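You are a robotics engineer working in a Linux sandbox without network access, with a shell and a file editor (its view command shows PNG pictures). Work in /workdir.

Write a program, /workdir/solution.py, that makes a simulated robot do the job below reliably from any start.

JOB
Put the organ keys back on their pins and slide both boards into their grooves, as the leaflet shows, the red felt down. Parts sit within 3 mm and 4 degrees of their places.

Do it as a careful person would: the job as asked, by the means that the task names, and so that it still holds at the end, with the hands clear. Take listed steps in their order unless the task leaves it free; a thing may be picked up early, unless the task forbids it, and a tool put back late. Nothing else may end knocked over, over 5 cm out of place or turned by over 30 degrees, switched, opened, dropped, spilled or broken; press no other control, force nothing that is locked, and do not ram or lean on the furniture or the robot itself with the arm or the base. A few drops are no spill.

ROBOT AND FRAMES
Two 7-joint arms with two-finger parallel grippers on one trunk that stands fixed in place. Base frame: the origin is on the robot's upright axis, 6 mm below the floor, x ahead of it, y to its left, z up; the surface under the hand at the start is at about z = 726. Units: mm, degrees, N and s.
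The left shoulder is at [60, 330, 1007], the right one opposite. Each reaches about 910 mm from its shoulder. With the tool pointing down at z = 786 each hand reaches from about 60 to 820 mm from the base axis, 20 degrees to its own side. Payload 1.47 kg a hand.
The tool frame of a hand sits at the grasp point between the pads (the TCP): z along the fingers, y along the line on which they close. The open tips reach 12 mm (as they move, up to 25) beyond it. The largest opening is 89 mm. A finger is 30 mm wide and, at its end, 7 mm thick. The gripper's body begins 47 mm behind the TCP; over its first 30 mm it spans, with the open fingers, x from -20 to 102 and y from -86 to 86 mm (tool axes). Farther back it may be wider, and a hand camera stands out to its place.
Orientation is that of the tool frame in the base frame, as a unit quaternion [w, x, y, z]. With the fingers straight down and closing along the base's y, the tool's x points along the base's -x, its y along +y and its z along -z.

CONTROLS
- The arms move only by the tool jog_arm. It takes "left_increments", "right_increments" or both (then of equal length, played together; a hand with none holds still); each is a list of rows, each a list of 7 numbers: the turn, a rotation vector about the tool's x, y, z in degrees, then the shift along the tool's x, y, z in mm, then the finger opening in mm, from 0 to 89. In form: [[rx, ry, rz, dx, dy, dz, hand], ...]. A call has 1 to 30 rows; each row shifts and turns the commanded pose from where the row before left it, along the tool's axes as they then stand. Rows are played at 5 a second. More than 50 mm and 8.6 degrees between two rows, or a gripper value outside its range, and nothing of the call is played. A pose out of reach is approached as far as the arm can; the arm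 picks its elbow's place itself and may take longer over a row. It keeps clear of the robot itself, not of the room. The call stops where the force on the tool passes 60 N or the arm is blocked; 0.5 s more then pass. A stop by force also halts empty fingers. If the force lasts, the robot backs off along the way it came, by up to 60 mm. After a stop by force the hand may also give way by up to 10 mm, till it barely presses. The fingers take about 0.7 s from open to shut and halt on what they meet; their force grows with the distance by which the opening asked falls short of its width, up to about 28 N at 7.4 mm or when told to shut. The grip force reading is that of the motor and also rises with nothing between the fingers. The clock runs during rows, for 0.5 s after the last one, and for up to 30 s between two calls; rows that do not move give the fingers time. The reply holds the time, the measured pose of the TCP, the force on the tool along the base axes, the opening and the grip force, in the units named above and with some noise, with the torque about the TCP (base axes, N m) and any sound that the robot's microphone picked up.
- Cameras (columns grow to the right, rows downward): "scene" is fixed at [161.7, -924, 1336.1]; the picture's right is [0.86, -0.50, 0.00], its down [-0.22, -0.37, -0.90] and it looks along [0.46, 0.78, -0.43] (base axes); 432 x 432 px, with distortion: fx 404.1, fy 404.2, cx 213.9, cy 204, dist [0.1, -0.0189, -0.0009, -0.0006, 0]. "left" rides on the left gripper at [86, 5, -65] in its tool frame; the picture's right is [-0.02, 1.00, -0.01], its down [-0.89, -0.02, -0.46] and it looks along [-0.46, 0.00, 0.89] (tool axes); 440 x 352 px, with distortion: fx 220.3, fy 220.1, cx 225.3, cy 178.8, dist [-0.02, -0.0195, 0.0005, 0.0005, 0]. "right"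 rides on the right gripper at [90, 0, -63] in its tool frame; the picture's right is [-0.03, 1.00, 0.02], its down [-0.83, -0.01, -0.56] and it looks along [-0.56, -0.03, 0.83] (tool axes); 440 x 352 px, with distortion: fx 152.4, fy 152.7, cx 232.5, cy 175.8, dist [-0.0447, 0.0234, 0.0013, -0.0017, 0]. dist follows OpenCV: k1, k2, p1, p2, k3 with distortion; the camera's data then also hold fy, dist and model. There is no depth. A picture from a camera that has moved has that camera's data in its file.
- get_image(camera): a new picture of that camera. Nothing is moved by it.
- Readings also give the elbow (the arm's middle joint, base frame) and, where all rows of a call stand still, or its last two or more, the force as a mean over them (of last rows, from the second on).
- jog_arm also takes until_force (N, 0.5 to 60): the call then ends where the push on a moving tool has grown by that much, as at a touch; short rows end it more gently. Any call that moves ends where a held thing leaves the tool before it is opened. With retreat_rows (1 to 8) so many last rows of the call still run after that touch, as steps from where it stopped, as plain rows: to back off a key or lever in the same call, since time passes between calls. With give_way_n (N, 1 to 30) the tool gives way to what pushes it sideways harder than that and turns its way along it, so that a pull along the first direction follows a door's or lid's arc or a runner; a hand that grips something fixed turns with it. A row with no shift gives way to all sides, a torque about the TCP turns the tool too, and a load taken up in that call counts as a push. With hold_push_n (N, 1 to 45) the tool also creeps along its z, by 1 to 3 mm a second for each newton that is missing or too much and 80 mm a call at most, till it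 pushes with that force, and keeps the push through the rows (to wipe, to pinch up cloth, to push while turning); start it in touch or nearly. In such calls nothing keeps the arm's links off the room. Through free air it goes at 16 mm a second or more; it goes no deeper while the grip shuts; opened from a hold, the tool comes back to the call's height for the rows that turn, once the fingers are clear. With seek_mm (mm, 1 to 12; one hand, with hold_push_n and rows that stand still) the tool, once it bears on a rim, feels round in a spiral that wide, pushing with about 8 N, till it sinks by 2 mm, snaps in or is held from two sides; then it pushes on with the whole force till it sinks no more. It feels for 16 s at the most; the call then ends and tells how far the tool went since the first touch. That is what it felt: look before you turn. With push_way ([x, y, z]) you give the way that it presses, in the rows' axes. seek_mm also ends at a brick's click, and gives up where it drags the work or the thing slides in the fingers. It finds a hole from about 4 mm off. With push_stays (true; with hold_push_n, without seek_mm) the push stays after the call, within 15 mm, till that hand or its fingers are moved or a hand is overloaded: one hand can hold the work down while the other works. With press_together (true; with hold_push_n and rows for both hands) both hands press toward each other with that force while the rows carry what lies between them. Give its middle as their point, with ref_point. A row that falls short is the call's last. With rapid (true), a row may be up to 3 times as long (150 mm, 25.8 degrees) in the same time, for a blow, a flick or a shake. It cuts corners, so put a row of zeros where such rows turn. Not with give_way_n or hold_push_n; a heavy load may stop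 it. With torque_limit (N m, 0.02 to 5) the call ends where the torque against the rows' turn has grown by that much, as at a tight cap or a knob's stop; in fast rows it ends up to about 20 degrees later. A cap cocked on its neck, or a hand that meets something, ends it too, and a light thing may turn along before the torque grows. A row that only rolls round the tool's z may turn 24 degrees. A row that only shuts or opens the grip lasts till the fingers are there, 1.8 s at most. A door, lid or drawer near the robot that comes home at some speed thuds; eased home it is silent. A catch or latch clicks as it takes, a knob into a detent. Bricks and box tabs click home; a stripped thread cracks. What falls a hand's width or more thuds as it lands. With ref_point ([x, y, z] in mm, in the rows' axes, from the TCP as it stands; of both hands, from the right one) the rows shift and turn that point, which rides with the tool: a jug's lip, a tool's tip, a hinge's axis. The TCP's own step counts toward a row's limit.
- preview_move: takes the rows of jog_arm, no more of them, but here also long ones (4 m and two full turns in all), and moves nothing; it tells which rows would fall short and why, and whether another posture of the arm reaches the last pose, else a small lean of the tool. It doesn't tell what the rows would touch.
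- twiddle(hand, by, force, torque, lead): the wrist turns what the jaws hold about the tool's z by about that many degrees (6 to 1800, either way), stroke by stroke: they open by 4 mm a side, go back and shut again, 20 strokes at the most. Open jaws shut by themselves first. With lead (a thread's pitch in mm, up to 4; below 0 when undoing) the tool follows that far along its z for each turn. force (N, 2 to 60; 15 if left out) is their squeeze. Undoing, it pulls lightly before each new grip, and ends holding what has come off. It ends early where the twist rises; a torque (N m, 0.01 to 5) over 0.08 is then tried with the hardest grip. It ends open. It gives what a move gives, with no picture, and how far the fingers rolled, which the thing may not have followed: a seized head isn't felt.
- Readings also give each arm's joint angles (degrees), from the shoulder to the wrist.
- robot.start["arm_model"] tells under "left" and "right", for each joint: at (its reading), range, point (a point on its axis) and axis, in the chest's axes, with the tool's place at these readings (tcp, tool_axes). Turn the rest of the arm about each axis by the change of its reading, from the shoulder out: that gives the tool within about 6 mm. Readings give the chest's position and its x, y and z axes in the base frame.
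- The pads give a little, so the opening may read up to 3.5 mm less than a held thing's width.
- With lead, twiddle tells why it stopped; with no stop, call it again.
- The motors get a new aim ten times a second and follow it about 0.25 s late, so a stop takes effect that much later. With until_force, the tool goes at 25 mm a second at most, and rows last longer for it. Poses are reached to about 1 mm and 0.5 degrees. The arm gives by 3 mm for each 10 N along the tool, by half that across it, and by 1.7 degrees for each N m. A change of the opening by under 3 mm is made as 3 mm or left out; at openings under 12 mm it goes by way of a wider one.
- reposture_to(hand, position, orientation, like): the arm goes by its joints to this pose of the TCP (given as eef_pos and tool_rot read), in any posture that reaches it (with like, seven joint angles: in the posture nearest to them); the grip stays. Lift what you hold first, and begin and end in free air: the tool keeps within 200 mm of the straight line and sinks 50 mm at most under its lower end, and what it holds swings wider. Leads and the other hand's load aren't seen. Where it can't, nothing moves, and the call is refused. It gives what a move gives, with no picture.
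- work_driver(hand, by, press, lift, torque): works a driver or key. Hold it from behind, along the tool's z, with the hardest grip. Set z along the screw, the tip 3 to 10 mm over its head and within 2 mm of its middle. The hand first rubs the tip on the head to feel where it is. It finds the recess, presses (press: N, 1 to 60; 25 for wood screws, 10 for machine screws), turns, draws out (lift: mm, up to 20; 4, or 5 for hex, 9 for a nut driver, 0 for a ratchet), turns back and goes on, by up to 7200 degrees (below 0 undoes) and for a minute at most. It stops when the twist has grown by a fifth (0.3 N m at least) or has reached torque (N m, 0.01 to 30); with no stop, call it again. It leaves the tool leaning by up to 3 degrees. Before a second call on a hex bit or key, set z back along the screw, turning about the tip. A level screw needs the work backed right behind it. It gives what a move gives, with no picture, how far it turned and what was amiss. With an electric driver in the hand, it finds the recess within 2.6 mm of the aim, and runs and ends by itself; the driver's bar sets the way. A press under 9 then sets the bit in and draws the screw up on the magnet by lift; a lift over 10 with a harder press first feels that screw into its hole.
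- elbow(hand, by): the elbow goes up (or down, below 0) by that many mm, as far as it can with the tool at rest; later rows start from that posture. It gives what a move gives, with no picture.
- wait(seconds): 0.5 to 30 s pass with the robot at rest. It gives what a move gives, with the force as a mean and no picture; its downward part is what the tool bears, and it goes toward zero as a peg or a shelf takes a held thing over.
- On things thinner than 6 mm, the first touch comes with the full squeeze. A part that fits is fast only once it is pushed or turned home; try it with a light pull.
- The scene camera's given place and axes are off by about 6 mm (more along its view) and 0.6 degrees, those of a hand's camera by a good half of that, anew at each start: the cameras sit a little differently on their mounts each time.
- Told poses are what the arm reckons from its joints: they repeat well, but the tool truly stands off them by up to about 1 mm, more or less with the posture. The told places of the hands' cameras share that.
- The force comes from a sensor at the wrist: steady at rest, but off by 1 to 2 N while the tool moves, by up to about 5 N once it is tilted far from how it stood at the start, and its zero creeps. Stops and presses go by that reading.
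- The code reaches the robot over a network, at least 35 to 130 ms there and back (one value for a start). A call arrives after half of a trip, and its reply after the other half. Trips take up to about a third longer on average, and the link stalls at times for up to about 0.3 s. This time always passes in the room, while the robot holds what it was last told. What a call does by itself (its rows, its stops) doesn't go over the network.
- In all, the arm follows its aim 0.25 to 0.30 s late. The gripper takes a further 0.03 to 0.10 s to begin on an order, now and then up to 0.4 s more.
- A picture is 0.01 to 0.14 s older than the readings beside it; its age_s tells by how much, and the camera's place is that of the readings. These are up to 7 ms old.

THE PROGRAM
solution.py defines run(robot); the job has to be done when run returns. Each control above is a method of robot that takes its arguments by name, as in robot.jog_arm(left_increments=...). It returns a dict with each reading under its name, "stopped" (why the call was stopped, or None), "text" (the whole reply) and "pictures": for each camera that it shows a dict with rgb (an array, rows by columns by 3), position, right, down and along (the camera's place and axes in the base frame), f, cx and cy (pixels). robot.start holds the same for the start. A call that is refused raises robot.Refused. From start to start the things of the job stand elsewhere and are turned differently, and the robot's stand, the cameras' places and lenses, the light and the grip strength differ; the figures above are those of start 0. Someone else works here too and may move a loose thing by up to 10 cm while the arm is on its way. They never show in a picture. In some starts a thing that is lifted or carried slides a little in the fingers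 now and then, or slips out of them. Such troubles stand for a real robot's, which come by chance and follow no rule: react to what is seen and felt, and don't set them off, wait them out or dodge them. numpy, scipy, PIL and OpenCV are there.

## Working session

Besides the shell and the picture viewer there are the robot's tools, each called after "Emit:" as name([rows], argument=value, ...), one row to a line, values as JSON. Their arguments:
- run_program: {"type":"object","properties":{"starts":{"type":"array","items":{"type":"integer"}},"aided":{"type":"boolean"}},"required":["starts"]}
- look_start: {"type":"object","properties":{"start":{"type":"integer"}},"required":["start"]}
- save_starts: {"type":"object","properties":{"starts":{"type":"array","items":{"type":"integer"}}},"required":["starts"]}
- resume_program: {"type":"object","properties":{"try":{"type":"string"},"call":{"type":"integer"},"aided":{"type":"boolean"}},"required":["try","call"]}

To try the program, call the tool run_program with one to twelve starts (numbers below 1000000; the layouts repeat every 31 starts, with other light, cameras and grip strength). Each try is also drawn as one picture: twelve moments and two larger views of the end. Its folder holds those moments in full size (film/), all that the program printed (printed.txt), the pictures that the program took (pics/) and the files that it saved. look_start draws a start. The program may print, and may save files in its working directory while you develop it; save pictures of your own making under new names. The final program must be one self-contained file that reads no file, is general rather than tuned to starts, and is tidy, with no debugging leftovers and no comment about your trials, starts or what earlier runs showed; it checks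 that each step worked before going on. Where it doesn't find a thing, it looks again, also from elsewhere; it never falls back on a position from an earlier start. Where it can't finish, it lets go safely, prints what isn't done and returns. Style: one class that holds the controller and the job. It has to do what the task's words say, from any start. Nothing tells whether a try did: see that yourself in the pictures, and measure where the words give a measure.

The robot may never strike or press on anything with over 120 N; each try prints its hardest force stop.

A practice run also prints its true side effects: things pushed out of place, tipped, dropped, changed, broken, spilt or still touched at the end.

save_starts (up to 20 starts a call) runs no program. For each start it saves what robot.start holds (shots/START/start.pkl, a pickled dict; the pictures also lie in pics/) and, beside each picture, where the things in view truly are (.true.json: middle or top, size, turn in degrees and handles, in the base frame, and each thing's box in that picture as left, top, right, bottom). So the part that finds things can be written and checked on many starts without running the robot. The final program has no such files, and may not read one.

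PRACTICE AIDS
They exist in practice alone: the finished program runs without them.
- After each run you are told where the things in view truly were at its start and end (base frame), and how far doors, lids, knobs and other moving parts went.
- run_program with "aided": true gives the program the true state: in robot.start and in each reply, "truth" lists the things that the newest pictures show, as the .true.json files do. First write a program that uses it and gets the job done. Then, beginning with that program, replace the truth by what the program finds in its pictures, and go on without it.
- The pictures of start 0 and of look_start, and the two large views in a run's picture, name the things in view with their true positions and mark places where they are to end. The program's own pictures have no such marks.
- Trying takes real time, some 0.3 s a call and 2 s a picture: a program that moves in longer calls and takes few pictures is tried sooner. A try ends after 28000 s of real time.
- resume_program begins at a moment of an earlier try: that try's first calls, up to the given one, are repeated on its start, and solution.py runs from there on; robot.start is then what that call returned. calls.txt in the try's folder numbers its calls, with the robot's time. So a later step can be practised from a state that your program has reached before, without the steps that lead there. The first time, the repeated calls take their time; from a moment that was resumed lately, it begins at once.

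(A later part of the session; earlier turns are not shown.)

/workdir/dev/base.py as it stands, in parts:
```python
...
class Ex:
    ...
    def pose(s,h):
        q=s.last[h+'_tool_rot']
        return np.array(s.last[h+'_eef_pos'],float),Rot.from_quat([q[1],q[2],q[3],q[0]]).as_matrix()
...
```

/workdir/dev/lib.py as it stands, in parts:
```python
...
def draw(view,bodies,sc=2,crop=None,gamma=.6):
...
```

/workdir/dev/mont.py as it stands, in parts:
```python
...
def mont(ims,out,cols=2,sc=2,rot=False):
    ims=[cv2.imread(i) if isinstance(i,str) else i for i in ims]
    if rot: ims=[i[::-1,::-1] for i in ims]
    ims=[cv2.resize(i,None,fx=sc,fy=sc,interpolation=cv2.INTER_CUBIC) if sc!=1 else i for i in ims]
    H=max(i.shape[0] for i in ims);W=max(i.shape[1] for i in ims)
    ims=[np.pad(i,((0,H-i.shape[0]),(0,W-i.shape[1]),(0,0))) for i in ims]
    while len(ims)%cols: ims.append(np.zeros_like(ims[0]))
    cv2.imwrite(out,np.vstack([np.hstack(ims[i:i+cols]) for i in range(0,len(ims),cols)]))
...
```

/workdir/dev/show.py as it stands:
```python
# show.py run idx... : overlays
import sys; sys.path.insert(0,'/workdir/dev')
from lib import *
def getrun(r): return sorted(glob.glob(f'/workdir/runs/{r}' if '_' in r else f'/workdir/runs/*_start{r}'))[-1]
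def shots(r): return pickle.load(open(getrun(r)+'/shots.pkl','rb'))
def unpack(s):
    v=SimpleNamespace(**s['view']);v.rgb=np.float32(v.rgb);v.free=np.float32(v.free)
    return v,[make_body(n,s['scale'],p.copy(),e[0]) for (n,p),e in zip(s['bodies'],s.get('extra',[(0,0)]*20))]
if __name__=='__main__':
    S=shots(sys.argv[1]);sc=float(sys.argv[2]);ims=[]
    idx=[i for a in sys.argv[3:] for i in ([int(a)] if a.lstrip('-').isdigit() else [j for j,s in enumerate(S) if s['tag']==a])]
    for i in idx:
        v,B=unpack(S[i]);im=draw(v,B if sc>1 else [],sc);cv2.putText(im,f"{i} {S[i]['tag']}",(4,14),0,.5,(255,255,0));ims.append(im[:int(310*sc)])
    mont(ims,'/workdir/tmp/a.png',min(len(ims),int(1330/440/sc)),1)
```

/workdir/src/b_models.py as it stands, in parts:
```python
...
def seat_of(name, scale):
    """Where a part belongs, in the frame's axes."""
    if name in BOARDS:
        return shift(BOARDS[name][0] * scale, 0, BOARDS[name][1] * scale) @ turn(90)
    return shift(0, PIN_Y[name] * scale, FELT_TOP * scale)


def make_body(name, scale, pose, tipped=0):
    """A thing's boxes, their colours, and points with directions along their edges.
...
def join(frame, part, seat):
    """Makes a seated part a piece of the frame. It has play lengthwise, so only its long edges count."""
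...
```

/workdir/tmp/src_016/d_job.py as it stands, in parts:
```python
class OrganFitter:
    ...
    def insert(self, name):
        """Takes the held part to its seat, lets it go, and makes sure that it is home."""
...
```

Emit:
run_program(starts=[16,17,18,19,20,31,32,33,34,35,36,37], aided=true)

```text
start 16: the program ran to its end; ended at 1392 s after 701 calls; force stops 0; side effects: none; picture: runs/024_start16/film.png
truly, at the start (base frame, mm): key frame middle [608.0, -41.0, 765.0], turned -91.0 degrees; white organ key middle [612.0, 338.0, 744.0], turned 84.0 degrees; black organ key middle [643.0, -218.0, 749.0], turned 92.0 degrees; white organ key middle [610.0, 240.0, 744.0], turned 92.0 degrees; black organ key middle [748.0, 272.0, 749.0], turned -2.0 degrees; white organ key middle [624.0, -429.0, 744.0], turned -94.0 degrees; white organ key middle [606.0, 121.0, 744.0], turned 88.0 degrees; black organ key middle [628.0, -311.0, 749.0], turned -92.0 degrees; white organ key middle [604.0, 373.0, 744.0], turned -97.0 degrees; black organ key middle [644.0, -357.0, 749.0], turned 80.0 degrees; white organ key middle [598.0, 173.0, 744.0], turned 100.0 degrees; black organ key middle [653.0, -395.0, 749.0], turned 87.0 degrees; white organ key middle [609.0, 282.0, 744.0], turned -88.0 degrees; white organ key middle [625.0, -479.0, 744.0], turned 92.0 degrees; low front board middle [654.0, -257.0, 746.0], turned 175.0 degrees; felted stop board middle [789.0, -362.0, 753.0], turned -83.0 degrees
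truly, at the end (base frame, mm): key frame middle [601.0, -40.0, 765.0], turned -91.0 degrees; white organ key middle [610.0, 39.0, 767.0], turned -91.0 degrees; black organ key middle [634.0, -38.0, 772.0], turned -91.0 degrees; white organ key middle [608.0, 16.0, 767.0], turned -91.0 degrees; black organ key middle [632.0, -89.0, 772.0], turned -91.0 degrees; white organ key middle [606.0, -97.0, 767.0], turned -91.0 degrees; white organ key middle [607.0, -29.0, 767.0], turned -91.0 degrees; black organ key middle [635.0, 30.0, 772.0], turned -91.0 degrees; white organ key middle [607.0, -52.0, 767.0], turned -91.0 degrees; black organ key middle [634.0, 1.0, 772.0], turned -92.0 degrees; white organ key middle [607.0, -74.0, 767.0], turned -91.0 degrees; black organ key middle [633.0, -64.0, 772.0], turned -91.0 degrees; white organ key middle [609.0, -6.0, 767.0], turned -91.0 degrees; white organ key middle [606.0, -120.0, 767.0], turned -91.0 degrees; low front board middle [482.0, -37.0, 759.0], turned -92.0 degrees; felted stop board middle [635.0, -40.0, 794.0], turned 89.0 degrees
All keys and both boards are in place.

start 17: the program ran to its end; ended at 920 s after 431 calls; force stops 0; side effects: none; picture: runs/024_start17/film.png
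truly, at the start (base frame, mm): key frame middle [655.0, -140.0, 761.0], turned -103.0 degrees; white organ key middle [730.0, 236.0, 737.0], turned 78.0 degrees; black organ key middle [657.0, -331.0, 743.0], turned 91.0 degrees; white organ key middle [709.0, 140.0, 737.0], turned 75.0 degrees; black organ key middle [639.0, -368.0, 743.0], turned -95.0 degrees; white organ key middle [608.0, -522.0, 737.0], turned 84.0 degrees; white organ key middle [689.0, 45.0, 737.0], turned 78.0 degrees; black organ key middle [766.0, -463.0, 743.0], turned -6.0 degrees; white organ key middle [740.0, 283.0, 737.0], turned 78.0 degrees; black organ key middle [649.0, -435.0, 743.0], turned 82.0 degrees; white organ key middle [698.0, 80.0, 737.0], turned 80.0 degrees; black organ key middle [617.0, -473.0, 743.0], turned 78.0 degrees; white organ key middle [719.0, 188.0, 737.0], turned 78.0 degrees; white organ key middle [612.0, -571.0, 737.0], turned 77.0 degrees; low front board middle [641.0, -400.0, 739.0], turned 174.0 degrees; felted stop board middle [871.0, 138.0, 746.0], turned 83.0 degrees
truly, at the end (base frame, mm): key frame middle [655.0, -140.0, 761.0], turned -103.0 degrees; white organ key middle [682.0, -57.0, 763.0], turned -103.0 degrees; black organ key middle [700.0, -103.0, 769.0], turned -103.0 degrees; white organ key middle [417.0, -190.0, 731.0], turned -13.0 degrees; black organ key middle [707.0, -71.0, 769.0], turned -103.0 degrees; white organ key middle [608.0, -522.0, 737.0], turned 84.0 degrees; white organ key middle [689.0, 45.0, 737.0], turned 78.0 degrees; black organ key middle [678.0, -200.0, 769.0], turned -103.0 degrees; white organ key middle [740.0, 283.0, 737.0], turned 78.0 degrees; black organ key middle [685.0, -172.0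, 769.0], turned -103.0 degrees; white organ key middle [698.0, 80.0, 737.0], turned 80.0 degrees; black organ key middle [691.0, -144.0, 769.0], turned -104.0 degrees; white organ key middle [719.0, 188.0, 737.0], turned 78.0 degrees; white organ key middle [612.0, -571.0, 737.0], turned 77.0 degrees; low front board middle [641.0, -400.0, 739.0], turned 174.0 degrees; felted stop board middle [871.0, 138.0, 746.0], turned 83.0 degrees
Not done: D, E, F, G, A, B, C', front board, stop board (the arm fell short of its aim).

start 18: the program ran to its end; ended at 1631 s after 778 calls; force stops 0; side effects: none; picture: runs/024_start18/film.png
truly, at the start (base frame, mm): key frame middle [696.0, -32.0, 756.0], turned -83.0 degrees; white organ key middle [626.0, 347.0, 733.0], turned 92.0 degrees; black organ key middle [675.0, -217.0, 739.0], turned 107.0 degrees; white organ key middle [638.0, 244.0, 733.0], turned 91.0 degrees; black organ key middle [700.0, -260.0, 739.0], turned 105.0 degrees; white organ key middle [705.0, -425.0, 733.0], turned -77.0 degrees; white organ key middle [643.0, 143.0, 733.0], turned 97.0 degrees; black organ key middle [846.0, -302.0, 739.0], turned -160.0 degrees; white organ key middle [612.0, 390.0, 733.0], turned 97.0 degrees; black organ key middle [692.0, -342.0, 739.0], turned 101.0 degrees; white organ key middle [646.0, 185.0, 733.0], turned 100.0 degrees; black organ key middle [707.0, -386.0, 739.0], turned 93.0 degrees; white organ key middle [625.0, 300.0, 733.0], turned 92.0 degrees; white organ key middle [716.0, -474.0, 733.0], turned 103.0 degrees; low front board middle [701.0, -295.0, 735.0], turned 13.0 degrees; felted stop board middle [785.0, 286.0, 742.0], turned 97.0 degrees
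truly, at the end (base frame, mm): key frame middle [696.0, -32.0, 756.0], turned -83.0 degrees; white organ key middle [703.0, -19.0, 758.0], turned -83.0 degrees; black organ key middle [731.0, -24.0, 764.0], turned -82.0 degrees; white organ key middle [695.0, 32.0, 758.0], turned -83.0 degrees; black organ key middle [734.0, -51.0, 764.0], turned -82.0 degrees; white organ key middle [700.0, 7.0, 758.0], turned -83.0 degrees; white organ key middle [693.0, 56.0, 758.0], turned -83.0 degrees; black organ key middle [739.0, -80.0, 764.0], turned -83.0 degrees; white organ key middle [705.0, -44.0, 758.0], turned -82.0 degrees; black organ key middle [722.0, 51.0, 764.0], turned -83.0 degrees; white organ key middle [709.0, -68.0, 758.0], turned -83.0 degrees; black organ key middle [726.0, 19.0, 764.0], turned -82.0 degrees; white organ key middle [712.0, -93.0, 758.0], turned -83.0 degrees; white organ key middle [715.0, -118.0, 758.0], turned -82.0 degrees; low front board middle [568.0, -49.0, 750.0], turned 97.0 degrees; felted stop board middle [733.0, -26.0, 788.0], turned 97.0 degrees
All keys and both boards are in place.

start 19: the program ran to its end; ended at 548 s after 264 calls; force stops 0; side effects: none; picture: runs/024_start19/film.png
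truly, at the start (base frame, mm): key frame middle [672.0, -119.0, 749.0], turned -84.0 degrees; white organ key middle [618.0, 280.0, 730.0], turned 83.0 degrees; black organ key middle [722.0, -297.0, 735.0], turned -79.0 degrees; white organ key middle [635.0, 166.0, 730.0], turned 97.0 degrees; black organ key middle [858.0, -413.0, 735.0], turned 26.0 degrees; white organ key middle [722.0, -492.0, 730.0], turned 99.0 degrees; white organ key middle [651.0, 61.0, 730.0], turned 93.0 degrees; black organ key middle [785.0, 209.0, 735.0], turned 175.0 degrees; white organ key middle [605.0, 326.0, 730.0], turned 95.0 degrees; black organ key middle [739.0, -417.0, 735.0], turned 101.0 degrees; white organ key middle [648.0, 110.0, 730.0], turned 94.0 degrees; black organ key middle [733.0, -452.0, 735.0], turned 100.0 degrees; white organ key middle [634.0, 226.0, 730.0], turned 93.0 degrees; white organ key middle [738.0, -552.0, 730.0], turned -80.0 degrees; low front board middle [700.0, -333.0, 731.0], turned -164.0 degrees; felted stop board middle [710.0, -375.0, 738.0], turned -172.0 degrees
truly, at the end (base frame, mm): key frame middle [672.0, -119.0, 749.0], turned -84.0 degrees; white organ key middle [618.0, 280.0, 730.0], turned 83.0 degrees; black organ key middle [696.0, -48.0, 756.0], turned -84.0 degrees; white organ key middle [635.0, 166.0, 730.0], turned 97.0 degrees; black organ key middle [858.0, -413.0, 735.0], turned 26.0 degrees; white organ key middle [722.0, -492.0, 730.0], turned 99.0 degrees; white organ key middle [651.0, 61.0, 730.0], turned 93.0 degrees; black organ key middle [785.0, 209.0, 735.0], turned 175.0 degrees; white organ key middle [605.0, 326.0, 730.0], turned 95.0 degrees; black organ key middle [739.0, -417.0, 735.0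], turned 101.0 degrees; white organ key middle [648.0, 110.0, 730.0], turned 94.0 degrees; black organ key middle [387.0, -122.0, 721.0], turned -71.0 degrees; white organ key middle [634.0, 226.0, 730.0], turned 93.0 degrees; white organ key middle [738.0, -552.0, 730.0], turned -80.0 degrees; low front board middle [701.0, -335.0, 731.0], turned -163.0 degrees; felted stop board middle [710.0, -375.0, 738.0], turned -172.0 degrees
Not done: D#, F#, G#, A#, C, D, E, F, G, A, B, C', front board, stop board (the arm fell short of its aim).

start 20: the program ran to its end; ended at 1115 s after 537 calls; force stops 0; side effects: none; picture: runs/024_start20/film.png
truly, at the start (base frame, mm): key frame middle [688.0, 56.0, 753.0], turned -83.0 degrees; white organ key middle [612.0, 439.0, 731.0], turned 93.0 degrees; black organ key middle [861.0, -216.0, 737.0], turned 16.0 degrees; white organ key middle [622.0, 350.0, 731.0], turned 93.0 degrees; black organ key middle [774.0, 363.0, 737.0], turned -177.0 degrees; white organ key middle [702.0, -334.0, 731.0], turned 102.0 degrees; white organ key middle [639.0, 238.0, 731.0], turned 100.0 degrees; black organ key middle [718.0, -209.0, 737.0], turned -78.0 degrees; white organ key middle [610.0, 507.0, 731.0], turned -85.0 degrees; black organ key middle [726.0, -254.0, 737.0], turned 98.0 degrees; white organ key middle [628.0, 292.0, 731.0], turned 96.0 degrees; black organ key middle [737.0, -279.0, 737.0], turned 100.0 degrees; white organ key middle [611.0, 402.0, 731.0], turned 92.0 degrees; white organ key middle [716.0, -391.0, 731.0], turned 100.0 degrees; low front board middle [688.0, -123.0, 733.0], turned -174.0 degrees; felted stop board middle [688.0, -169.0, 740.0], turned 9.0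 degrees
truly, at the end (base frame, mm): key frame middle [688.0, 56.0, 753.0], turned -83.0 degrees; white organ key middle [694.0, 68.0, 755.0], turned -82.0 degrees; black organ key middle [728.0, 9.0, 760.0], turned -83.0 degrees; white organ key middle [687.0, 115.0, 755.0], turned -83.0 degrees; black organ key middle [712.0, 134.0, 760.0], turned -83.0 degrees; white organ key middle [691.0, 92.0, 755.0], turned -83.0 degrees; white organ key middle [685.0, 139.0, 755.0], turned -83.0 degrees; black organ key middle [716.0, 103.0, 760.0], turned -82.0 degrees; white organ key middle [697.0, 45.0, 755.0], turned -83.0 degrees; black organ key middle [722.0, 63.0, 760.0], turned -83.0 degrees; white organ key middle [700.0, 21.0, 755.0], turned -83.0 degrees; black organ key middle [725.0, 36.0, 760.0], turned -83.0 degrees; white organ key middle [703.0, -2.0, 755.0], turned -83.0 degrees; white organ key middle [706.0, -26.0, 755.0], turned -83.0 degrees; low front board middle [565.0, 39.0, 747.0], turned -83.0 degrees; felted stop board middle [723.0, 60.0, 783.0], turned -83.0 degrees
All keys and both boards are in place.

start 31: the program ran to its end; ended at 1883 s after 914 calls; force stops 0; side effects: none; picture: runs/024_start31/film.png
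truly, at the start (base frame, mm): key frame middle [617.0, -38.0, 763.0], turned -101.0 degrees; white organ key middle [686.0, 314.0, 741.0], turned 80.0 degrees; black organ key middle [629.0, -250.0, 747.0], turned 103.0 degrees; white organ key middle [670.0, 222.0, 741.0], turned 80.0 degrees; black organ key middle [620.0, -305.0, 747.0], turned 95.0 degrees; white organ key middle [640.0, -457.0, 741.0], turned 99.0 degrees; white organ key middle [669.0, 129.0, 741.0], turned 73.0 degrees; black organ key middle [633.0, -332.0, 747.0], turned 95.0 degrees; white organ key middle [697.0, 348.0, 741.0], turned 85.0 degrees; black organ key middle [821.0, 218.0, 747.0], turned -10.0 degrees; white organ key middle [661.0, 175.0, 741.0], turned 80.0 degrees; black organ key middle [655.0, -402.0, 747.0], turned 101.0 degrees; white organ key middle [681.0, 281.0, 741.0], turned -97.0 degrees; white organ key middle [635.0, -502.0, 741.0], turned 99.0 degrees; low front board middle [768.0, -383.0, 743.0], turned 102.0 degrees; felted stop board middle [628.0, -367.0, 750.0], turned -172.0 degrees
truly, at the end (base frame, mm): key frame middle [616.0, -38.0, 763.0], turned -101.0 degrees; white organ key middle [639.0, 42.0, 765.0], turned -101.0 degrees; black organ key middle [663.0, 29.0, 770.0], turned -101.0 degrees; white organ key middle [633.0, 19.0, 765.0], turned -101.0 degrees; black organ key middle [650.0, -41.0, 770.0], turned -101.0 degrees; white organ key middle [611.0, -96.0, 765.0], turned -101.0 degrees; white organ key middle [624.0, -28.0, 765.0], turned -101.0 degrees; black organ key middle [645.0, -67.0, 770.0], turned -101.0 degrees; white organ key middle [621.0, -51.0, 765.0], turned -101.0 degrees; black organ key middle [639.0,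 -93.0, 770.0], turned -101.0 degrees; white organ key middle [615.0, -74.0, 765.0], turned -101.0 degrees; black organ key middle [657.0, -2.0, 770.0], turned -101.0 degrees; white organ key middle [630.0, -5.0, 765.0], turned -101.0 degrees; white organ key middle [607.0, -121.0, 765.0], turned -101.0 degrees; low front board middle [495.0, -14.0, 757.0], turned -101.0 degrees; felted stop board middle [651.0, -44.0, 793.0], turned -101.0 degrees
All keys and both boards are in place.

start 32: the program ran to its end; ended at 1258 s after 601 calls; force stops 0; side effects: none; picture: runs/024_start32/film.png
truly, at the start (base frame, mm): key frame middle [663.0, -70.0, 755.0], turned -93.0 degrees; white organ key middle [760.0, 317.0, 735.0], turned 80.0 degrees; black organ key middle [699.0, -249.0, 740.0], turned 82.0 degrees; white organ key middle [731.0, 220.0, 735.0], turned 78.0 degrees; black organ key middle [805.0, -373.0, 740.0], turned -10.0 degrees; white organ key middle [653.0, -461.0, 735.0], turned 77.0 degrees; white organ key middle [722.0, 135.0, 735.0], turned 79.0 degrees; black organ key middle [668.0, -333.0, 740.0], turned 87.0 degrees; white organ key middle [783.0, 360.0, 735.0], turned 77.0 degrees; black organ key middle [670.0, -376.0, 740.0], turned 75.0 degrees; white organ key middle [733.0, 169.0, 735.0], turned 80.0 degrees; black organ key middle [697.0, -283.0, 740.0], turned 89.0 degrees; white organ key middle [742.0, 280.0, 735.0], turned -99.0 degrees; white organ key middle [649.0, -505.0, 735.0], turned -103.0 degrees; low front board middle [678.0, -412.0, 737.0], turned 163.0 degrees; felted stop board middle [904.0, 215.0, 744.0], turned -114.0 degrees
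truly, at the end (base frame, mm): key frame middle [663.0, -70.0, 755.0], turned -93.0 degrees; white organ key middle [671.0, -59.0, 757.0], turned -93.0 degrees; black organ key middle [697.0, -31.0, 762.0], turned -92.0 degrees; white organ key middle [672.0, -15.0, 757.0], turned -92.0 degrees; black organ key middle [692.0, -118.0, 762.0], turned -93.0 degrees; white organ key middle [653.0, -461.0, 735.0], turned 77.0 degrees; black organ key middle [694.0, -94.0, 762.0], turned -93.0 degrees; white organ key middle [408.0, -72.0, 729.0], turned -105.0 degrees; white organ key middle [733.0, 169.0, 735.0], turned 80.0 degrees; black organ key middle [695.0, -68.0, 762.0], turned -93.0 degrees; white organ key middle [671.0, -37.0, 757.0], turned -92.0 degrees; white organ key middle [649.0, -505.0, 735.0], turned -103.0 degrees; low front board middle [678.0, -412.0, 737.0], turned 163.0 degrees; felted stop board middle [904.0, 215.0, 744.0], turned -114.0 degrees; black key tray middle [688.0, -382.0, 727.0], turned -98.0 degrees
Not done: G, A, B, C', front board, stop board (the arm fell short of its aim).

start 33: the program ran to its end; ended at 1497 s after 722 calls; force stops 0; side effects: none; picture: runs/024_start33/film.png
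truly, at the start (base frame, mm): key frame middle [616.0, 8.0, 760.0], turned -84.0 degrees; white organ key middle [634.0, 378.0, 740.0], turned 100.0 degrees; black organ key middle [705.0, -175.0, 745.0], turned 114.0 degrees; white organ key middle [658.0, 263.0, 740.0], turned 109.0 degrees; black organ key middle [883.0, -255.0, 745.0], turned -162.0 degrees; white organ key middle [777.0, -370.0, 740.0], turned 119.0 degrees; white organ key middle [672.0, 183.0, 740.0], turned 101.0 degrees; black organ key middle [731.0, -208.0, 745.0], turned -67.0 degrees; white organ key middle [621.0, 426.0, 740.0], turned -84.0 degrees; black organ key middle [737.0, -282.0, 745.0], turned 110.0 degrees; white organ key middle [662.0, 229.0, 740.0], turned -72.0 degrees; black organ key middle [751.0, -347.0, 745.0], turned 119.0 degrees; white organ key middle [643.0, 329.0, 740.0], turned 100.0 degrees; white organ key middle [792.0, -405.0, 740.0], turned 114.0 degrees; low front board middle [787.0, 321.0, 742.0], turned 98.0 degrees; felted stop board middle [725.0, -244.0, 748.0], turned -153.0 degrees
truly, at the end (base frame, mm): key frame middle [616.0, 9.0, 760.0], turned -84.0 degrees; white organ key middle [615.0, 87.0, 762.0], turned -84.0 degrees; black organ key middle [647.0, 15.0, 767.0], turned -85.0 degrees; white organ key middle [617.0, 64.0, 762.0], turned -84.0 degrees; black organ key middle [652.0, -35.0, 767.0], turned -84.0 degrees; white organ key middle [628.0, -47.0, 762.0], turned -84.0 degrees; white organ key middle [621.0, 20.0, 762.0], turned -84.0 degrees; black organ key middle [641.0, 82.0, 767.0], turned -85.0 degrees; white organ key middle [624.0, -2.0, 762.0], turned -85.0 degrees; black organ key middle [650.0, -10.0, 767.0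], turned -85.0 degrees; white organ key middle [625.0, -24.0, 762.0], turned -85.0 degrees; black organ key middle [643.0, 52.0, 767.0], turned -84.0 degrees; white organ key middle [620.0, 42.0, 762.0], turned -84.0 degrees; white organ key middle [631.0, -69.0, 762.0], turned -84.0 degrees; low front board middle [500.0, -3.0, 754.0], turned -84.0 degrees; felted stop board middle [649.0, 12.0, 789.0], turned -84.0 degrees
All keys and both boards are in place.

start 34: the program ran to its end; ended at 1440 s after 675 calls; force stops 0; side effects: none; picture: runs/024_start34/film.png
truly, at the start (base frame, mm): key frame middle [623.0, -21.0, 752.0], turned -99.0 degrees; white organ key middle [608.0, 371.0, 732.0], turned 90.0 degrees; black organ key middle [637.0, -207.0, 737.0], turned 108.0 degrees; white organ key middle [615.0, 258.0, 732.0], turned 70.0 degrees; black organ key middle [680.0, -370.0, 737.0], turned 97.0 degrees; white organ key middle [663.0, -421.0, 732.0], turned 95.0 degrees; white organ key middle [597.0, 169.0, 732.0], turned 71.0 degrees; black organ key middle [636.0, -302.0, 737.0], turned 94.0 degrees; white organ key middle [632.0, 406.0, 732.0], turned -86.0 degrees; black organ key middle [669.0, -337.0, 737.0], turned -82.0 degrees; white organ key middle [602.0, 223.0, 732.0], turned -108.0 degrees; black organ key middle [811.0, -300.0, 737.0], turned 5.0 degrees; white organ key middle [610.0, 327.0, 732.0], turned 96.0 degrees; white organ key middle [659.0, -476.0, 732.0], turned 93.0 degrees; low front board middle [779.0, 243.0, 734.0], turned -101.0 degrees; felted stop board middle [672.0, -238.0, 740.0], turned 8.0 degrees
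truly, at the end (base frame, mm): key frame middle [623.0, -21.0, 752.0], turned -99.0 degrees; white organ key middle [631.0, -12.0, 754.0], turned -99.0 degrees; black organ key middle [661.0, 14.0, 759.0], turned -99.0 degrees; white organ key middle [638.0, 32.0, 754.0], turned -100.0 degrees; black organ key middle [651.0, -47.0, 759.0], turned -100.0 degrees; white organ key middle [621.0, -76.0, 754.0], turned -99.0 degrees; white organ key middle [641.0, 53.0, 754.0], turned -99.0 degrees; black organ key middle [655.0, -23.0, 759.0], turned -99.0 degrees; white organ key middle [628.0, -33.0, 754.0], turned -100.0 degrees; black organ key middle [665.0, 41.0, 759.0], turned -100.0 degrees; white organ key middle [624.0, -54.0, 754.0], turned -99.0 degrees; black organ key middle [647.0, -72.0, 759.0], turned -99.0 degrees; white organ key middle [635.0, 10.0, 754.0], turned -100.0 degrees; white organ key middle [618.0, -98.0, 754.0], turned -99.0 degrees; low front board middle [512.0, -3.0, 747.0], turned -99.0 degrees; felted stop board middle [656.0, -26.0, 780.0], turned 81.0 degrees
All keys and both boards are in place.

start 35: the program ran to its end; ended at 1627 s after 787 calls; force stops 0; side effects: none; picture: runs/024_start35/film.png
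truly, at the start (base frame, mm): key frame middle [677.0, 49.0, 759.0], turned -99.0 degrees; white organ key middle [758.0, 417.0, 738.0], turned 78.0 degrees; black organ key middle [673.0, -146.0, 743.0], turned 89.0 degrees; white organ key middle [748.0, 324.0, 738.0], turned 87.0 degrees; black organ key middle [673.0, -178.0, 743.0], turned 92.0 degrees; white organ key middle [670.0, -354.0, 738.0], turned 96.0 degrees; white organ key middle [707.0, 212.0, 738.0], turned 71.0 degrees; black organ key middle [662.0, -209.0, 743.0], turned 89.0 degrees; white organ key middle [772.0, 463.0, 738.0], turned 85.0 degrees; black organ key middle [666.0, -261.0, 743.0], turned -82.0 degrees; white organ key middle [740.0, 244.0, 738.0], turned 77.0 degrees; black organ key middle [665.0, -304.0, 743.0], turned 92.0 degrees; white organ key middle [767.0, 372.0, 738.0], turned -98.0 degrees; white organ key middle [665.0, -403.0, 738.0], turned 85.0 degrees; low front board middle [803.0, -252.0, 740.0], turned 93.0 degrees; felted stop board middle [915.0, 279.0, 746.0], turned 78.0 degrees
truly, at the end (base frame, mm): key frame middle [677.0, 50.0, 759.0], turned -99.0 degrees; white organ key middle [685.0, 60.0, 761.0], turned -99.0 degrees; black organ key middle [716.0, 86.0, 766.0], turned -99.0 degrees; white organ key middle [692.0, 105.0, 761.0], turned -99.0 degrees; black organ key middle [710.0, 48.0, 766.0], turned -99.0 degrees; white organ key middle [676.0, -7.0, 761.0], turned -99.0 degrees; white organ key middle [697.0, 127.0, 761.0], turned -99.0 degrees; black organ key middle [705.0, 22.0, 766.0], turned -99.0 degrees; white organ key middle [681.0, 37.0, 761.0], turned -99.0 degrees; black organ key middle [720.0, 115.0, 766.0], turned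 -99.0 degrees; white organ key middle [679.0, 15.0, 761.0], turned -99.0 degrees; black organ key middle [701.0, -3.0, 766.0], turned -99.0 degrees; white organ key middle [689.0, 82.0, 761.0], turned -99.0 degrees; white organ key middle [672.0, -31.0, 761.0], turned -99.0 degrees; low front board middle [560.0, 69.0, 753.0], turned 81.0 degrees; felted stop board middle [711.0, 45.0, 788.0], turned -99.0 degrees
All keys and both boards are in place.

start 36: the program ran to its end; ended at 1455 s after 665 calls; force stops 0; side effects: none; picture: runs/024_start36/film.png
truly, at the start (base frame, mm): key frame middle [601.0, -62.0, 751.0], turned -73.0 degrees; white organ key middle [616.0, 344.0, 728.0], turned 96.0 degrees; black organ key middle [671.0, -229.0, 734.0], turned 93.0 degrees; white organ key middle [625.0, 249.0, 728.0], turned -80.0 degrees; black organ key middle [829.0, -334.0, 734.0], turned -172.0 degrees; white organ key middle [705.0, -433.0, 728.0], turned 97.0 degrees; white organ key middle [636.0, 155.0, 728.0], turned -84.0 degrees; black organ key middle [691.0, -315.0, 734.0], turned 98.0 degrees; white organ key middle [608.0, 390.0, 728.0], turned 92.0 degrees; black organ key middle [703.0, -341.0, 734.0], turned 98.0 degrees; white organ key middle [630.0, 204.0, 728.0], turned 96.0 degrees; black organ key middle [762.0, 287.0, 734.0], turned 6.0 degrees; white organ key middle [619.0, 295.0, 728.0], turned 94.0 degrees; white organ key middle [707.0, -471.0, 728.0], turned 97.0 degrees; low front board middle [693.0, -265.0, 730.0], turned 8.0 degrees; felted stop board middle [707.0, -392.0, 738.0], turned -169.0 degrees
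truly, at the end (base frame, mm): key frame middle [601.0, -62.0, 751.0], turned -73.0 degrees; white organ key middle [604.0, -49.0, 753.0], turned -73.0 degrees; black organ key middle [621.0, -9.0, 759.0], turned -73.0 degrees; white organ key middle [590.0, -1.0, 753.0], turned -74.0 degrees; black organ key middle [650.0, -102.0, 759.0], turned -73.0 degrees; white organ key middle [625.0, -118.0, 753.0], turned -74.0 degrees; white organ key middle [583.0, 22.0, 753.0], turned -73.0 degrees; black organ key middle [633.0, -49.0, 759.0], turned -73.0 degrees; white organ key middle [611.0, -72.0, 753.0], turned -73.0 degrees; black organ key middle [641.0, -76.0, 759.0], turned -73.0 degrees; white organ key middle [618.0, -95.0, 753.0], turned -73.0 degrees; black organ key middle [612.0, 21.0, 759.0], turned -73.0 degrees; white organ key middle [597.0, -26.0, 753.0], turned -73.0 degrees; white organ key middle [373.0, -57.0, 722.0], turned -160.0 degrees; low front board middle [693.0, -265.0, 730.0], turned 8.0 degrees; felted stop board middle [707.0, -392.0, 738.0], turned -169.0 degrees
Not done: C', front board, stop board (the arm fell short of its aim).

start 37: the program ran to its end; ended at 1186 s after 581 calls; force stops 0; side effects: none; picture: runs/024_start37/film.png
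truly, at the start (base frame, mm): key frame middle [720.0, -7.0, 756.0], turned -93.0 degrees; white organ key middle [722.0, 363.0, 735.0], turned -94.0 degrees; black organ key middle [782.0, -300.0, 740.0], turned 178.0 degrees; white organ key middle [715.0, 280.0, 735.0], turned 82.0 degrees; black organ key middle [654.0, -224.0, 740.0], turned 78.0 degrees; white organ key middle [634.0, -395.0, 735.0], turned 88.0 degrees; white organ key middle [702.0, 165.0, 735.0], turned 79.0 degrees; black organ key middle [859.0, 282.0, 740.0], turned 173.0 degrees; white organ key middle [736.0, 400.0, 735.0], turned -99.0 degrees; black organ key middle [663.0, -305.0, 740.0], turned 86.0 degrees; white organ key middle [711.0, 211.0, 735.0], turned 75.0 degrees; black organ key middle [648.0, -340.0, 740.0], turned 85.0 degrees; white organ key middle [716.0, 316.0, 735.0], turned 82.0 degrees; white organ key middle [637.0, -443.0, 735.0], turned 87.0 degrees; low front board middle [670.0, -187.0, 737.0], turned -4.0 degrees; felted stop board middle [635.0, -264.0, 743.0], turned -4.0 degrees
truly, at the end (base frame, mm): key frame middle [720.0, -7.0, 756.0], turned -93.0 degrees; white organ key middle [732.0, 73.0, 758.0], turned -93.0 degrees; black organ key middle [752.0, -31.0, 763.0], turned -93.0 degrees; white organ key middle [731.0, 49.0, 758.0], turned -93.0 degrees; black organ key middle [753.0, -5.0, 763.0], turned -93.0 degrees; white organ key middle [724.0, -63.0, 758.0], turned -93.0 degrees; white organ key middle [729.0, 4.0, 758.0], turned -93.0 degrees; black organ key middle [751.0, -57.0, 763.0], turned -94.0 degrees; white organ key middle [727.0, -18.0, 758.0], turned -93.0 degrees; black organ key middle [757.0, 63.0, 763.0], turned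 -93.0 degrees; white organ key middle [725.0, -41.0, 758.0], turned -93.0 degrees; black organ key middle [755.0, 34.0, 763.0], turned -93.0 degrees; white organ key middle [728.0, 27.0, 758.0], turned -93.0 degrees; white organ key middle [724.0, -87.0, 758.0], turned -93.0 degrees; low front board middle [602.0, 0.0, 750.0], turned 87.0 degrees; felted stop board middle [754.0, -8.0, 785.0], turned 87.0 degrees
All keys and both boards are in place.
```

```bash
cd /workdir && ./S 024 | sed -E 's/ [0-9]+:W/ W/g; s/arm fell short of its aim/SHORT/g; s/slipped out of fingers/SLIP/g'
```

```text
== 024_start16 W W W 382:[E]would not go in W g.61 W END 701 real 1876
== 024_start17 W W W 289:[D]is no longer where it was W 309:[D]SHORT W 329:[D]SHORT W 349:[D]SHORT W 369:[D]SHORT W 389:[D]SHORT W 409:[D]SHORT W 429:[D]SHORT END 431 real 1021
== 024_start18 W W W 149:[F#]SLIP g.52 g.49 440:[G]SLIP g.59/270 W g.6/270 H W W W g.65 600:[B]SLIP g.76 W g.64 PC'28 END 778 real 1883
== 024_start19 W W 100:[D#]SLIP g.6/90 W 142:[D#]SHORT W 162:[D#]SHORT W 182:[D#]SHORT W 202:[D#]SHORT W 222:[D#]SHORT W 242:[D#]SHORT W 262:[D#]SHORT END 264 real 613
== 024_start20 W W END 537 real 1339
== 024_start31 W W 113:[D#]SLIP g.66/90 W g.63/90 H W 165:[D#]is no longer where it was g.63/90 W g.58/90 H W W g.51 260:[D#]SLIP g.61/180 W W g.73/180 H g.65/270 H W g.54 PC28 596:[E]SLIP g.71 g.69 W END 914 real 2228
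== 024_start32 W W 284:[D]is no longer where it was W 432:[G]SLIP g.63/90 W W 479:[G]SHORT W 499:[G]SHORT W 519:[G]SHORT W 539:[G]SHORT W 559:[G]SHORT W 579:[G]SHORT W 599:[G]SHORT END 601 real 1377
== 024_start33 W W 297:[D]SLIP g.54/90 W g.55/90 H 350:[D]SLIP g.73 g.7 PF28 537:[B]SLIP g.69 g.64 END 722 real 1893
== 024_start34 W W 290:[D]SLIP g.71 316:[D]SLIP g.74 W 347:[D]SLIP g.77 g.72 END 675 real 1754
== 024_start35 W 111:[D#]SLIP g.61/270 W g.59/270 H 162:[D#]fingers did not close on g.59/270 g.6/270 H W g.55 398:[C]SLIP g.74 g.71 PC'28 PC'42 END 787 real 1901
== 024_start36 W W W W 220:[A#]fingers met something beside W 523:[C']SLIP W 543:[C']SHORT W 563:[C']SHORT W 583:[C']SHORT W 603:[C']SHORT W 623:[C']SHORT W 643:[C']SHORT W 663:[C']SHORT END 665 real 1628
== 024_start37 W W PC28 PC'28 PC'42 END 581 real 1432
```

```bash
cd /workdir && m(){ W=170 ./M $@ | sed 's/ w [0-9]* F\[[^]]*\]//;s/the arm fell short.*/SHORT/'; echo; }; m 024_start17 280 309; m 024_start19 134 142; m 024_start36 536 543; sed -n '309,310p' runs/024_start17/calls.txt | cut -c1-300
```

```text
280 mv l [716 139 759 -15 0 0] err [0 0 0 0 0 0] q [4 59 21 63 -20 60 9]
280 grip 16.3 16.7 [-0.57 0. 31.9 180. 0. -0.36]
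281 mv l [716 140 779 -15 0 0] err [0 0 0 0 0 0] q [4 58 21 62 -20 62 9]
282 mv l [397 -147 767 -105 0 0] err [0 0 -1 0 0 0] q [20 46 41 98 -38 51 -26]
283 mv l [397 -147 748 -104 0 0] err [0 0 5 0 0 0] q [20 47 40 97 -39 50 -26] TOUCH
284 mv l [397 -146 754 -104 0 0] err [0 0 0 0 0 0 ] q [20 47 40 97 -39 50 -26]
285 mv l [397 -146 789 -104 0 0] err [-1 0 0 0 0 0 ] q [19 43 43 98 -36 53 -27]
285 set down 0.62
285 plan D right benched 0 -> seat cost 2.9 room 3.5 [-9. 7.5 0. 0. 0. ] 21.7
286 mv l [397 -146 921 -104 0 0] err [0 0 0 0 0 0 ] q [16 33 49 91 -26 67 -33]
287 mv l [430 430 1000 0 0 5] err [1 0 0 0 0 0] q [-37 -22 19 133 10 63 -24]
288 mv r [395 -154 802 75 0 0] err [-1 0 0 0 0 0] q [-18 0 46 147 -1 32 -46]
289 pick fit 0.09 [0.06 -2.98 0. ] [1.68 0. -0. ]
289 TROUBLE D the part is no longer where it was
290 mv r [394 -154 803 75 0 0 ] err [0 0 0 0 0 0] q [-18 0 46 147 -1 32 -46]
291 mv r [394 -154 838 75 0 0] err [0 0 0 0 0 0 ] q [-17 -7 45 146 7 39 -53]
292 mv r [394 -154 921 75 0 0] err [0 0 0 0 0 0] q [-16 -19 42 139 15 56 -59]
293 mv r [430 -430 1000 0 0 5] err [0 0 0 0 0 0] q [-44 -24 25 133 13 64 -26]
294 unwound [5.8, 7.0, -9.7, 104.9, 1.3, 68.0, -4.1]
295 mv r [572 -140 975 -3 0 36] err [0 0 0 0 0 0] q [15 -2 7 130 -38 24 56]
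297 mv r [574 -173 868 -15 -1 31] err [0 0 0 0 0 0] q [14 10 4 129 -54 23 81]
298 find frame [655.05 -139.98] -12.79
298 frame fit 0.37 [-0.06 -0.13] 0.03
299 mv r [423 -30 848 -48 -1 31] err [0 0 0 0 0 0] q [36 15 16 121 -41 59 126]
301 mv r [284 -42 848 -28 -1 31] err [0 0 0 0 0 0] q [41 -4 25 146 -39 49 123]
303 mv r [331 -139 848 -3 -1 31] err [0 0 0 0 0 0] q [34 -24 6 168 -55 23 93]
305 mv r [285 -237 848 21 -1 31] err [19 40 8 -10 0 0] q [76 -78 -58 181 -90 68 74] SHORT
305 WOUND UP
306 mv r [304 -196 921 11 -1 31] err [0 0 0 0 0 0] q [81 -84 -41 175 -70 77 70]
307 mv r [430 -430 1000 0 0 5] err [0 0 0 0 0 0] q [79 -75 -56 127 -60 101 35]
308 unwound [13.2, 7.6, -17.6, 104.4, 2.4, 68.6, -5.1]
309 mv r [285 -237 848 21 -1 31] err [0 0 76 0 0 0] q [72 -115 -43 181 -68 94 45] SHORT
309 TROUBLE D SHORT

134 mv r [261 -13 846 -30 -1 27] err [0 0 0 0 0 0] q [92 -1 -21 141 -35 51 125]
136 mv r [303 -115 846 -5 -1 27] err [0 0 0 0 0 0] q [81 -26 -32 164 -63 41 105]
138 mv r [256 -218 846 19 -1 27] err [19 42 3 -10 0 0] q [69 -57 -37 180 -70 48 80] SHORT
138 WOUND UP
139 mv r [275 -175 914 9 0 27] err [0 0 0 0 0 0 ] q [73 -69 -27 175 -54 63 71]
140 mv r [430 -430 1000 0 0 5] err [0 0 1 0 0 0] q [70 -62 -58 129 -51 89 29]
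141 unwound [7.4, 7.4, -11.4, 104.4, 1.5, 68.5, -4.6]
142 mv r [256 -218 846 19 -1 27] err [0 1 63 0 0 0] q [89 -116 -40 181 -67 104 60] SHORT
142 TROUBLE D# SHORT

537 mv r [284 -69 846 5 -1 24] err [0 0 0 0 0 0] q [50 -19 5 162 -42 27 85]
539 mv r [246 -171 846 30 -1 24] err [5 15 0 -3 0 0] q [91 -85 -61 181 -84 76 68] SHORT
539 WOUND UP
540 mv r [251 -156 912 26 -1 24] err [0 0 0 0 0 0] q [98 -88 -43 174 -66 84 67]
541 mv r [430 -430 1000 0 0 5] err [0 0 0 0 0 0] q [85 -84 -53 127 -65 110 39]
542 unwound [7.7, 7.2, -11.7, 104.7, 1.6, 68.2, -4.9]
543 mv r [246 -171 846 30 -1 24] err [2 3 21 0 0 0] q [100 -116 -62 181 -86 106 62] SHORT
543 TROUBLE C' SHORT

309 658.9 s jog_arm
310 659.8 s jog_arm
```

```bash
cd /workdir && cat > m <<'EOF'
#!/bin/bash
W=${W:-170} ./M $@ | sed 's/ q \[[^]]*\]//;s/the arm fell short.*/SHORT/'; echo
EOF
chmod +x m; ./m 024_start16 352 384; ./m 024_start35 150 163;  ./m 024_start31 155 166
```

```text
352 mv l [533 -6 881 0 -3 30] err [0 0 0 0 0 0] w 11 F[0 0 0]
353 find frame [606.95 -41.6 ] -0.83
353 frame fit 0.31 [0.07 -0.17] -0.03
354 mv l [598 -12 829 -1 0 -4] err [0 0 0 0 0 0] w 11 F[0 0 0]
355 held fit 0.59 0.59 [-0.33 0.19 0.01] [-0.04 -0.01 0.05]
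355 frame fit 0.25 [-0.09 0.66] 0.11
356 mv l [598 -12 864 -1 0 -4] err [0 0 0 0 0 0] w 11 F[0 0 0]
357 mv l [521 -56 987 1 -3 35 ] err [0 0 0 0 0 0] w 11 F[0 0 0]
359 mv l [533 -5 881 0 -3 30] err [0 0 0 0 0 0] w 11 F[0 0 0]
360 find frame [607.08 -41.41] -0.84
360 frame fit 0.29 [0.16 -0.32] -0.02
361 mv l [598 -12 829 -1 0 -4] err [0 0 0 0 0 0] w 11 F[0 0 0]
362 held fit 0.57 0.57 [0.4 -0.35 0.01] [-0.09 0.01 0.01]
362 frame fit 0.25 [-0.15 0.45] 0.04
363 mv l [598 -12 823 -1 0 -4 ] err [0 0 0 0 0 0] w 11 F[0 1 0]
364 mv l [598 -12 823 -1 0 -4 ] err [0 0 0 0 0 0] w 12 F[1 1 0]
365 mv l [598 -12 812 -1 0 -4] err [0 0 8 0 0 0] w 12 F[1 1 0] TOUCH
365 insert E at [0.65 -0.5 29.18] [0.17 -0.26 -1.27]
366 mv l [598 -11 829 -1 0 -4 ] err [-1 -1 0 0 0 0] w 12 F[0 0 0]
367 held fit 0.57 0.57 [-0.06 0.34 -0.01] [0.26 -0.02 0.01]
367 frame fit 0.26 [0.05 0.28] 0.15
368 mv l [596 -11 823 -1 0 -4] err [0 0 1 0 0 0] w 12 F[2 0 1]
369 mv l [596 -11 823 -1 0 -4] err [0 0 0 0 0 0] w 11 F[3 0 1]
370 mv l [596 -11 823 -1 0 -4] err [0 0 0 0 0 0] w 11 F[3 0 1]
371 mv l [596 -11 823 -1 0 -4] err [0 0 0 0 0 0] w 11 F[4 -1 2]
372 mv l [596 -11 823 -1 0 -4] err [0 0 0 0 0 0] w 11 F[4 -1 1]
373 mv l [596 -11 823 -1 0 -4] err [0 0 0 0 0 0 ] w 11 F[4 0 2]
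374 mv l [596 -11 823 -1 0 -4] err [0 0 0 0 0 0] w 11 F[4 0 2]
375 mv l [596 -11 823 -1 0 -4] err [0 0 0 0 0 0] w 12 F[6 -1 1]
376 mv l [596 -11 823 -1 0 -4] err [0 0 0 0 0 0] w 12 F[6 -1 2]
377 mv l [597 -11 812 -1 0 -4] err [-1 0 5 0 0 0] w 11 F[3 0 1] TOUCH
377 insert E at [-3.03 0.01 26.24] [0.04 -0.05 -1.49]
378 mv l [598 -11 829 -1 0 -4] err [-2 0 -1 0 0 -1] w 11 F[0 0 0]
379 held fit 0.5 0.44 [2.41 -0.08 0.94] [-0.05 -0.05 4.68]
379 frame fit 0.29 [-0.07 -0.17] 0.1
380 mv l [600 -11 823 -1 0 -9] err [0 1 0 0 0 0 ] w 11 F[3 0 0]
381 mv l [600 -11 823 -1 0 -9] err [0 0 0 0 0 0] w 11 F[3 0 0]
382 mv l [600 -11 813 -1 0 -9 ] err [0 0 8 0 0 0] w 12 F[2 0 1] TOUCH
382 insert E at [1.54 -0.45 30.23] [0.23 0.16 -1.4 ]
382 TROUBLE E the part would not go in
383 mv l [600 -12 864 -1 0 -9] err [0 0 0 0 0 0] w 12 F[0 0 0]
384 mv l [368 -25 789 -75 0 -7 ] err [0 0 0 0 0 0] w 11 F[0 0 0]

151 mv l [332 49 854 -2 -3 25] err [0 0 0 0 0 0 ] w 88 F[0 0 0]
153 mv l [288 -52 854 22 -3 25] err [0 0 0 0 0 0] w 88 F[0 0 0]
155 mv l [430 -65 854 42 -3 25] err [0 0 0 0 0 0] w 88 F[0 0 0]
156 guess C# 0.59 270 [413.1 53.33 728.32] [-75.29 -2.17 0.15]
156 plan D# left benched 270 -> other hand cost 5.98 room 3.5 [-42. 9.5 180. 0. 0. ] 32.91
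157 mv l [396 125 794 104 2 0] err [0 0 0 0 0 0] w 40 F[0 0 0]
158 pick fit 0.6 [0.36 -0.57 0.02] [-0.03 0. 0. ]
159 mv l [395 124 781 104 2 0] err [0 0 0 0 0 0] w 32 F[0 0 0]
160 mv l [395 124 781 104 2 0] err [0 0 0 0 0 0] w 32 F[0 0 0]
161 mv l [394 124 749 104 2 0] err [0 0 0 0 0 0] w 32 F[0 0 0]
162 mv l [394 123 749 104 2 0 ] err [0 0 0 0 0 0] w 0 F[0 0 0]
162 TROUBLE D# the fingers did not close on the part
163 mv l [394 123 749 104 2 0] err [0 0 0 0 0 0] w 4 F[0 0 0]

156 mv r [237 -147 855 24 1 24] err [0 0 0 0 0 0] w 88 F[0 0 0]
158 mv r [377 -163 855 44 1 24] err [0 0 0 0 0 0] w 88 F[0 0 0]
159 guess A# 0.63 90 [367.52 -41.48 731.49] [-75.31 1.99 -0.19]
159 plan D# right benched 90 -> other hand cost 4.23 room 3.5 [-42. 9.5 180. 0. 0. ] 33.94
160 mv r [346 29 798 104 -1 0] err [0 0 0 0 0 0] w 40 F[0 0 0]
160 WOUND UP
161 mv r [346 30 925 104 -2 0] err [0 0 0 0 0 0] w 40 F[0 0 0]
162 mv r [430 -430 1000 0 0 5] err [0 0 0 0 0 0 ] w 40 F[0 0 0]
163 unwound [6.8, 7.2, -10.8, 104.7, 1.6, 68.2, -4.8]
164 mv r [346 29 798 104 -1 0] err [0 0 0 0 0 0] w 40 F[0 0 0]
165 pick fit 0.03 [-0.77 -1.67 -0. ] [0.85 -0. 0. ]
165 TROUBLE D# the part is no longer where it was
166 mv r [346 30 797 104 -2 0] err [0 0 0 0 0 0] w 44 F[0 0 0]
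```

```bash
cd /workdir && grep -a -e calibrated -e trials runs/024_start16/log.txt; grep -a "frame fit" runs/024_start16/log.txt | awk '{printf "%s:%s ",$1,$4}'; echo; ./m 024_start16 280 350 | grep -v " mv " | cut -c1-110; cat > dev/at.py <<'EOF'
# at.py run scale call... : overlays of the shots at these calls
import sys; sys.path.insert(0,'/workdir/dev')
from show import *
S=shots(sys.argv[1]);sc=float(sys.argv[2]);ims=[]
for c in sys.argv[3:]:
    s=[s for s in S if s['call']==int(c)][-1];v,B=unpack(s)
    for n in s['fitted']: join(B[0],make_body(n,s['scale'],np.eye(4)),seat_of(n,s['scale']))
    im=draw(v,B if sc>1 else [],sc);cv2.putText(im,f"{c} {s['tag']}",(4,14),0,.5,(255,255,0));ims.append(im[:int(310*sc)])
    if s['truth']: print(c,B[0].pose[:3,3],[t['centre'] for t in s['truth'] if 'frame' in t['name']])
mont(ims,'/workdir/tmp/a.png',min(len(ims),int(1330/440/sc)),1)
EOF
python3 dev/at.py 024_start16 3 362
```

```text
19 trials [0.23 0.24 0.28 0.32 0.44 0.44 0.29 0.27 0.26]
19 calibrated [0.34 0.41 0.5 0.44 0.47] 730.2 [608.33 -41.77 730.2 ] 0.96 [-3.02 2.05 1.51] [-0.24 -0.15 0.04]
36 trials [0.3 0.33 0.36 0.41 0.54 0.38 0.35 0.33 0.3 ]
36 calibrated [0.63 0.47 0.5 0.49 0.58] 728.5 [606.84 -41.33 728.5 ] 0.96 [4.11 1.4 7.19] [-0.04 -0.48 -0.16]
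77:0.42 79:0.45 89:0.54 114:0.45 116:0.44 124:0.5 149:0.47 151:0.44 166:0.5 192:0.47 194:0.41 203:0.47 221:0.34 223:0.32 231:0.32 256:0.29 258:0.27 266:0.36 291:0.29 293:0.29 300:0.38 313:0.25 317:0.31 319:0.27 321:0.27 325:0.27 329:0.23 334:0.3 336:0.24 341:0.31 343:0.26 348:0.25 353:0.31 355:0.25 360:0.29 362:0.25 367:0.26 379:0.29 411:0.25 415:0.31 417:0.26 419:0.24 424:0.3 426:0.27 441:0.29 469:0.27 471:0.3 481:0.31 494:0.32 496:0.31 503:0.3 529:0.32 531:0.35 535:0.35 539:0.36 543:0.35 549:0.38 555:0.35 565:0.3 580:0.44 582:0.43 588:0.49 613:0.46 615:0.44 621:0.44 636:0.51 638:0.54 654:0.43 684:0.46 686:0.47 696:0.43 
281 set down -0.16
281 plan D left benched 0 -> seat cost 2.0 room 3.5 [-9. 7.5 0. 0. 0. ] 20.21
284 pick fit 0.72 [0.38 -0.24 0.12] [0.06 0. -0.02]
288 grip 15.1 15.21 [-9.44 -0. 34.28 -0. 0. 0.09]
291 held fit 0.56 0.48 [1.91 0.31 2.34] [0.21 -0.04 0.6 ]
291 frame fit 0.29 [0.35 0.36] 0.11
293 held fit 0.65 0.65 [-0.28 -0.37 0.05] [-0.06 0.01 -0.13]
293 frame fit 0.29 [-0.15 -0.1 ] 0.24
296 insert D at [0.49 0.51 24.56] [0.05 -0.03 -1.67]
300 seating D 0.74 [4.62 1.46]
300 frame fit 0.38 [-0.09 0.01] -0.39
303 pressed D 0 8 1.46 [-0.2, -0.1, 1.2]
303 plan E left untouched 0 -> seat cost 0.9 room 3.5 [-9. 7.5 0. 0. 0. ] 17.03
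306 pick fit 0.54 [-0.44 -0.37 0.1 ] [0.09 -0. -0.01]
310 grip 11.5 12.03 [-9.89 -0. 34.05 -0. 0. -0.09]
313 held fit 0.59 0.53 [1.1 0.18 0.64] [0.61 -0.05 2.89]
313 frame fit 0.25 [0.13 0.21] 0.04
317 find frame [608.73 -41.94] -1.06
317 frame fit 0.31 [0.12 -0.21] 0.02
319 held fit 0.59 0.59 [-0.06 0.07 -0.01] [-0. -0. -0.]
319 frame fit 0.27 [-0.15 0.8 ] 0.1
321 held fit 0.56 0.56 [0.15 -0.3 0.03] [-0.03 0.01 0.02]
321 frame fit 0.27 [0.22 -0.19] 0.03
323 insert E at [0.88 0.71 25.82] [-0.13 0.06 -1.36]
325 held fit 0.58 0.58 [0.13 0.11 -0.03] [0.06 -0. 0. ]
325 frame fit 0.27 [-0.91 0.31] 0.05
327 insert E at [0.14 -0.39 29.71] [0.22 0.18 -1.24]
329 held fit 0.56 0.56 [-0.26 -0.03 0.07] [0.08 -0. 0.05]
329 frame fit 0.23 [-0.17 -0.13] 0.14
334 find frame [607.76 -41.8 ] -0.96
334 frame fit 0.3 [0.25 -0.22] -0.04
336 held fit 0.56 0.56 [-0.16 -0.32 0.06] [-0.16 0.01 0.06]
336 frame fit 0.24 [-0.39 0.69] 0.18
341 find frame [607.52 -41.76] -0.95
341 frame fit 0.31 [0.1 -0.12] -0.04
343 held fit 0.57 0.57 [0.2 0.13 -0.01] [0.1 -0.01 0.02]
343 frame fit 0.26 [-0.01 0.38] 0.08
346 insert E at [0.56 1.35 25.43] [-0.04 0.06 -1.12]
348 held fit 0.58 0.58 [0.35 0.06 -0.02] [-0.05 -0. 0.01]
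348 frame fit 0.25 [-0.53 0.19] 0.28

362 [607.09 -41.28 729.37] [[606.0, -41.0, 765.0]]
```

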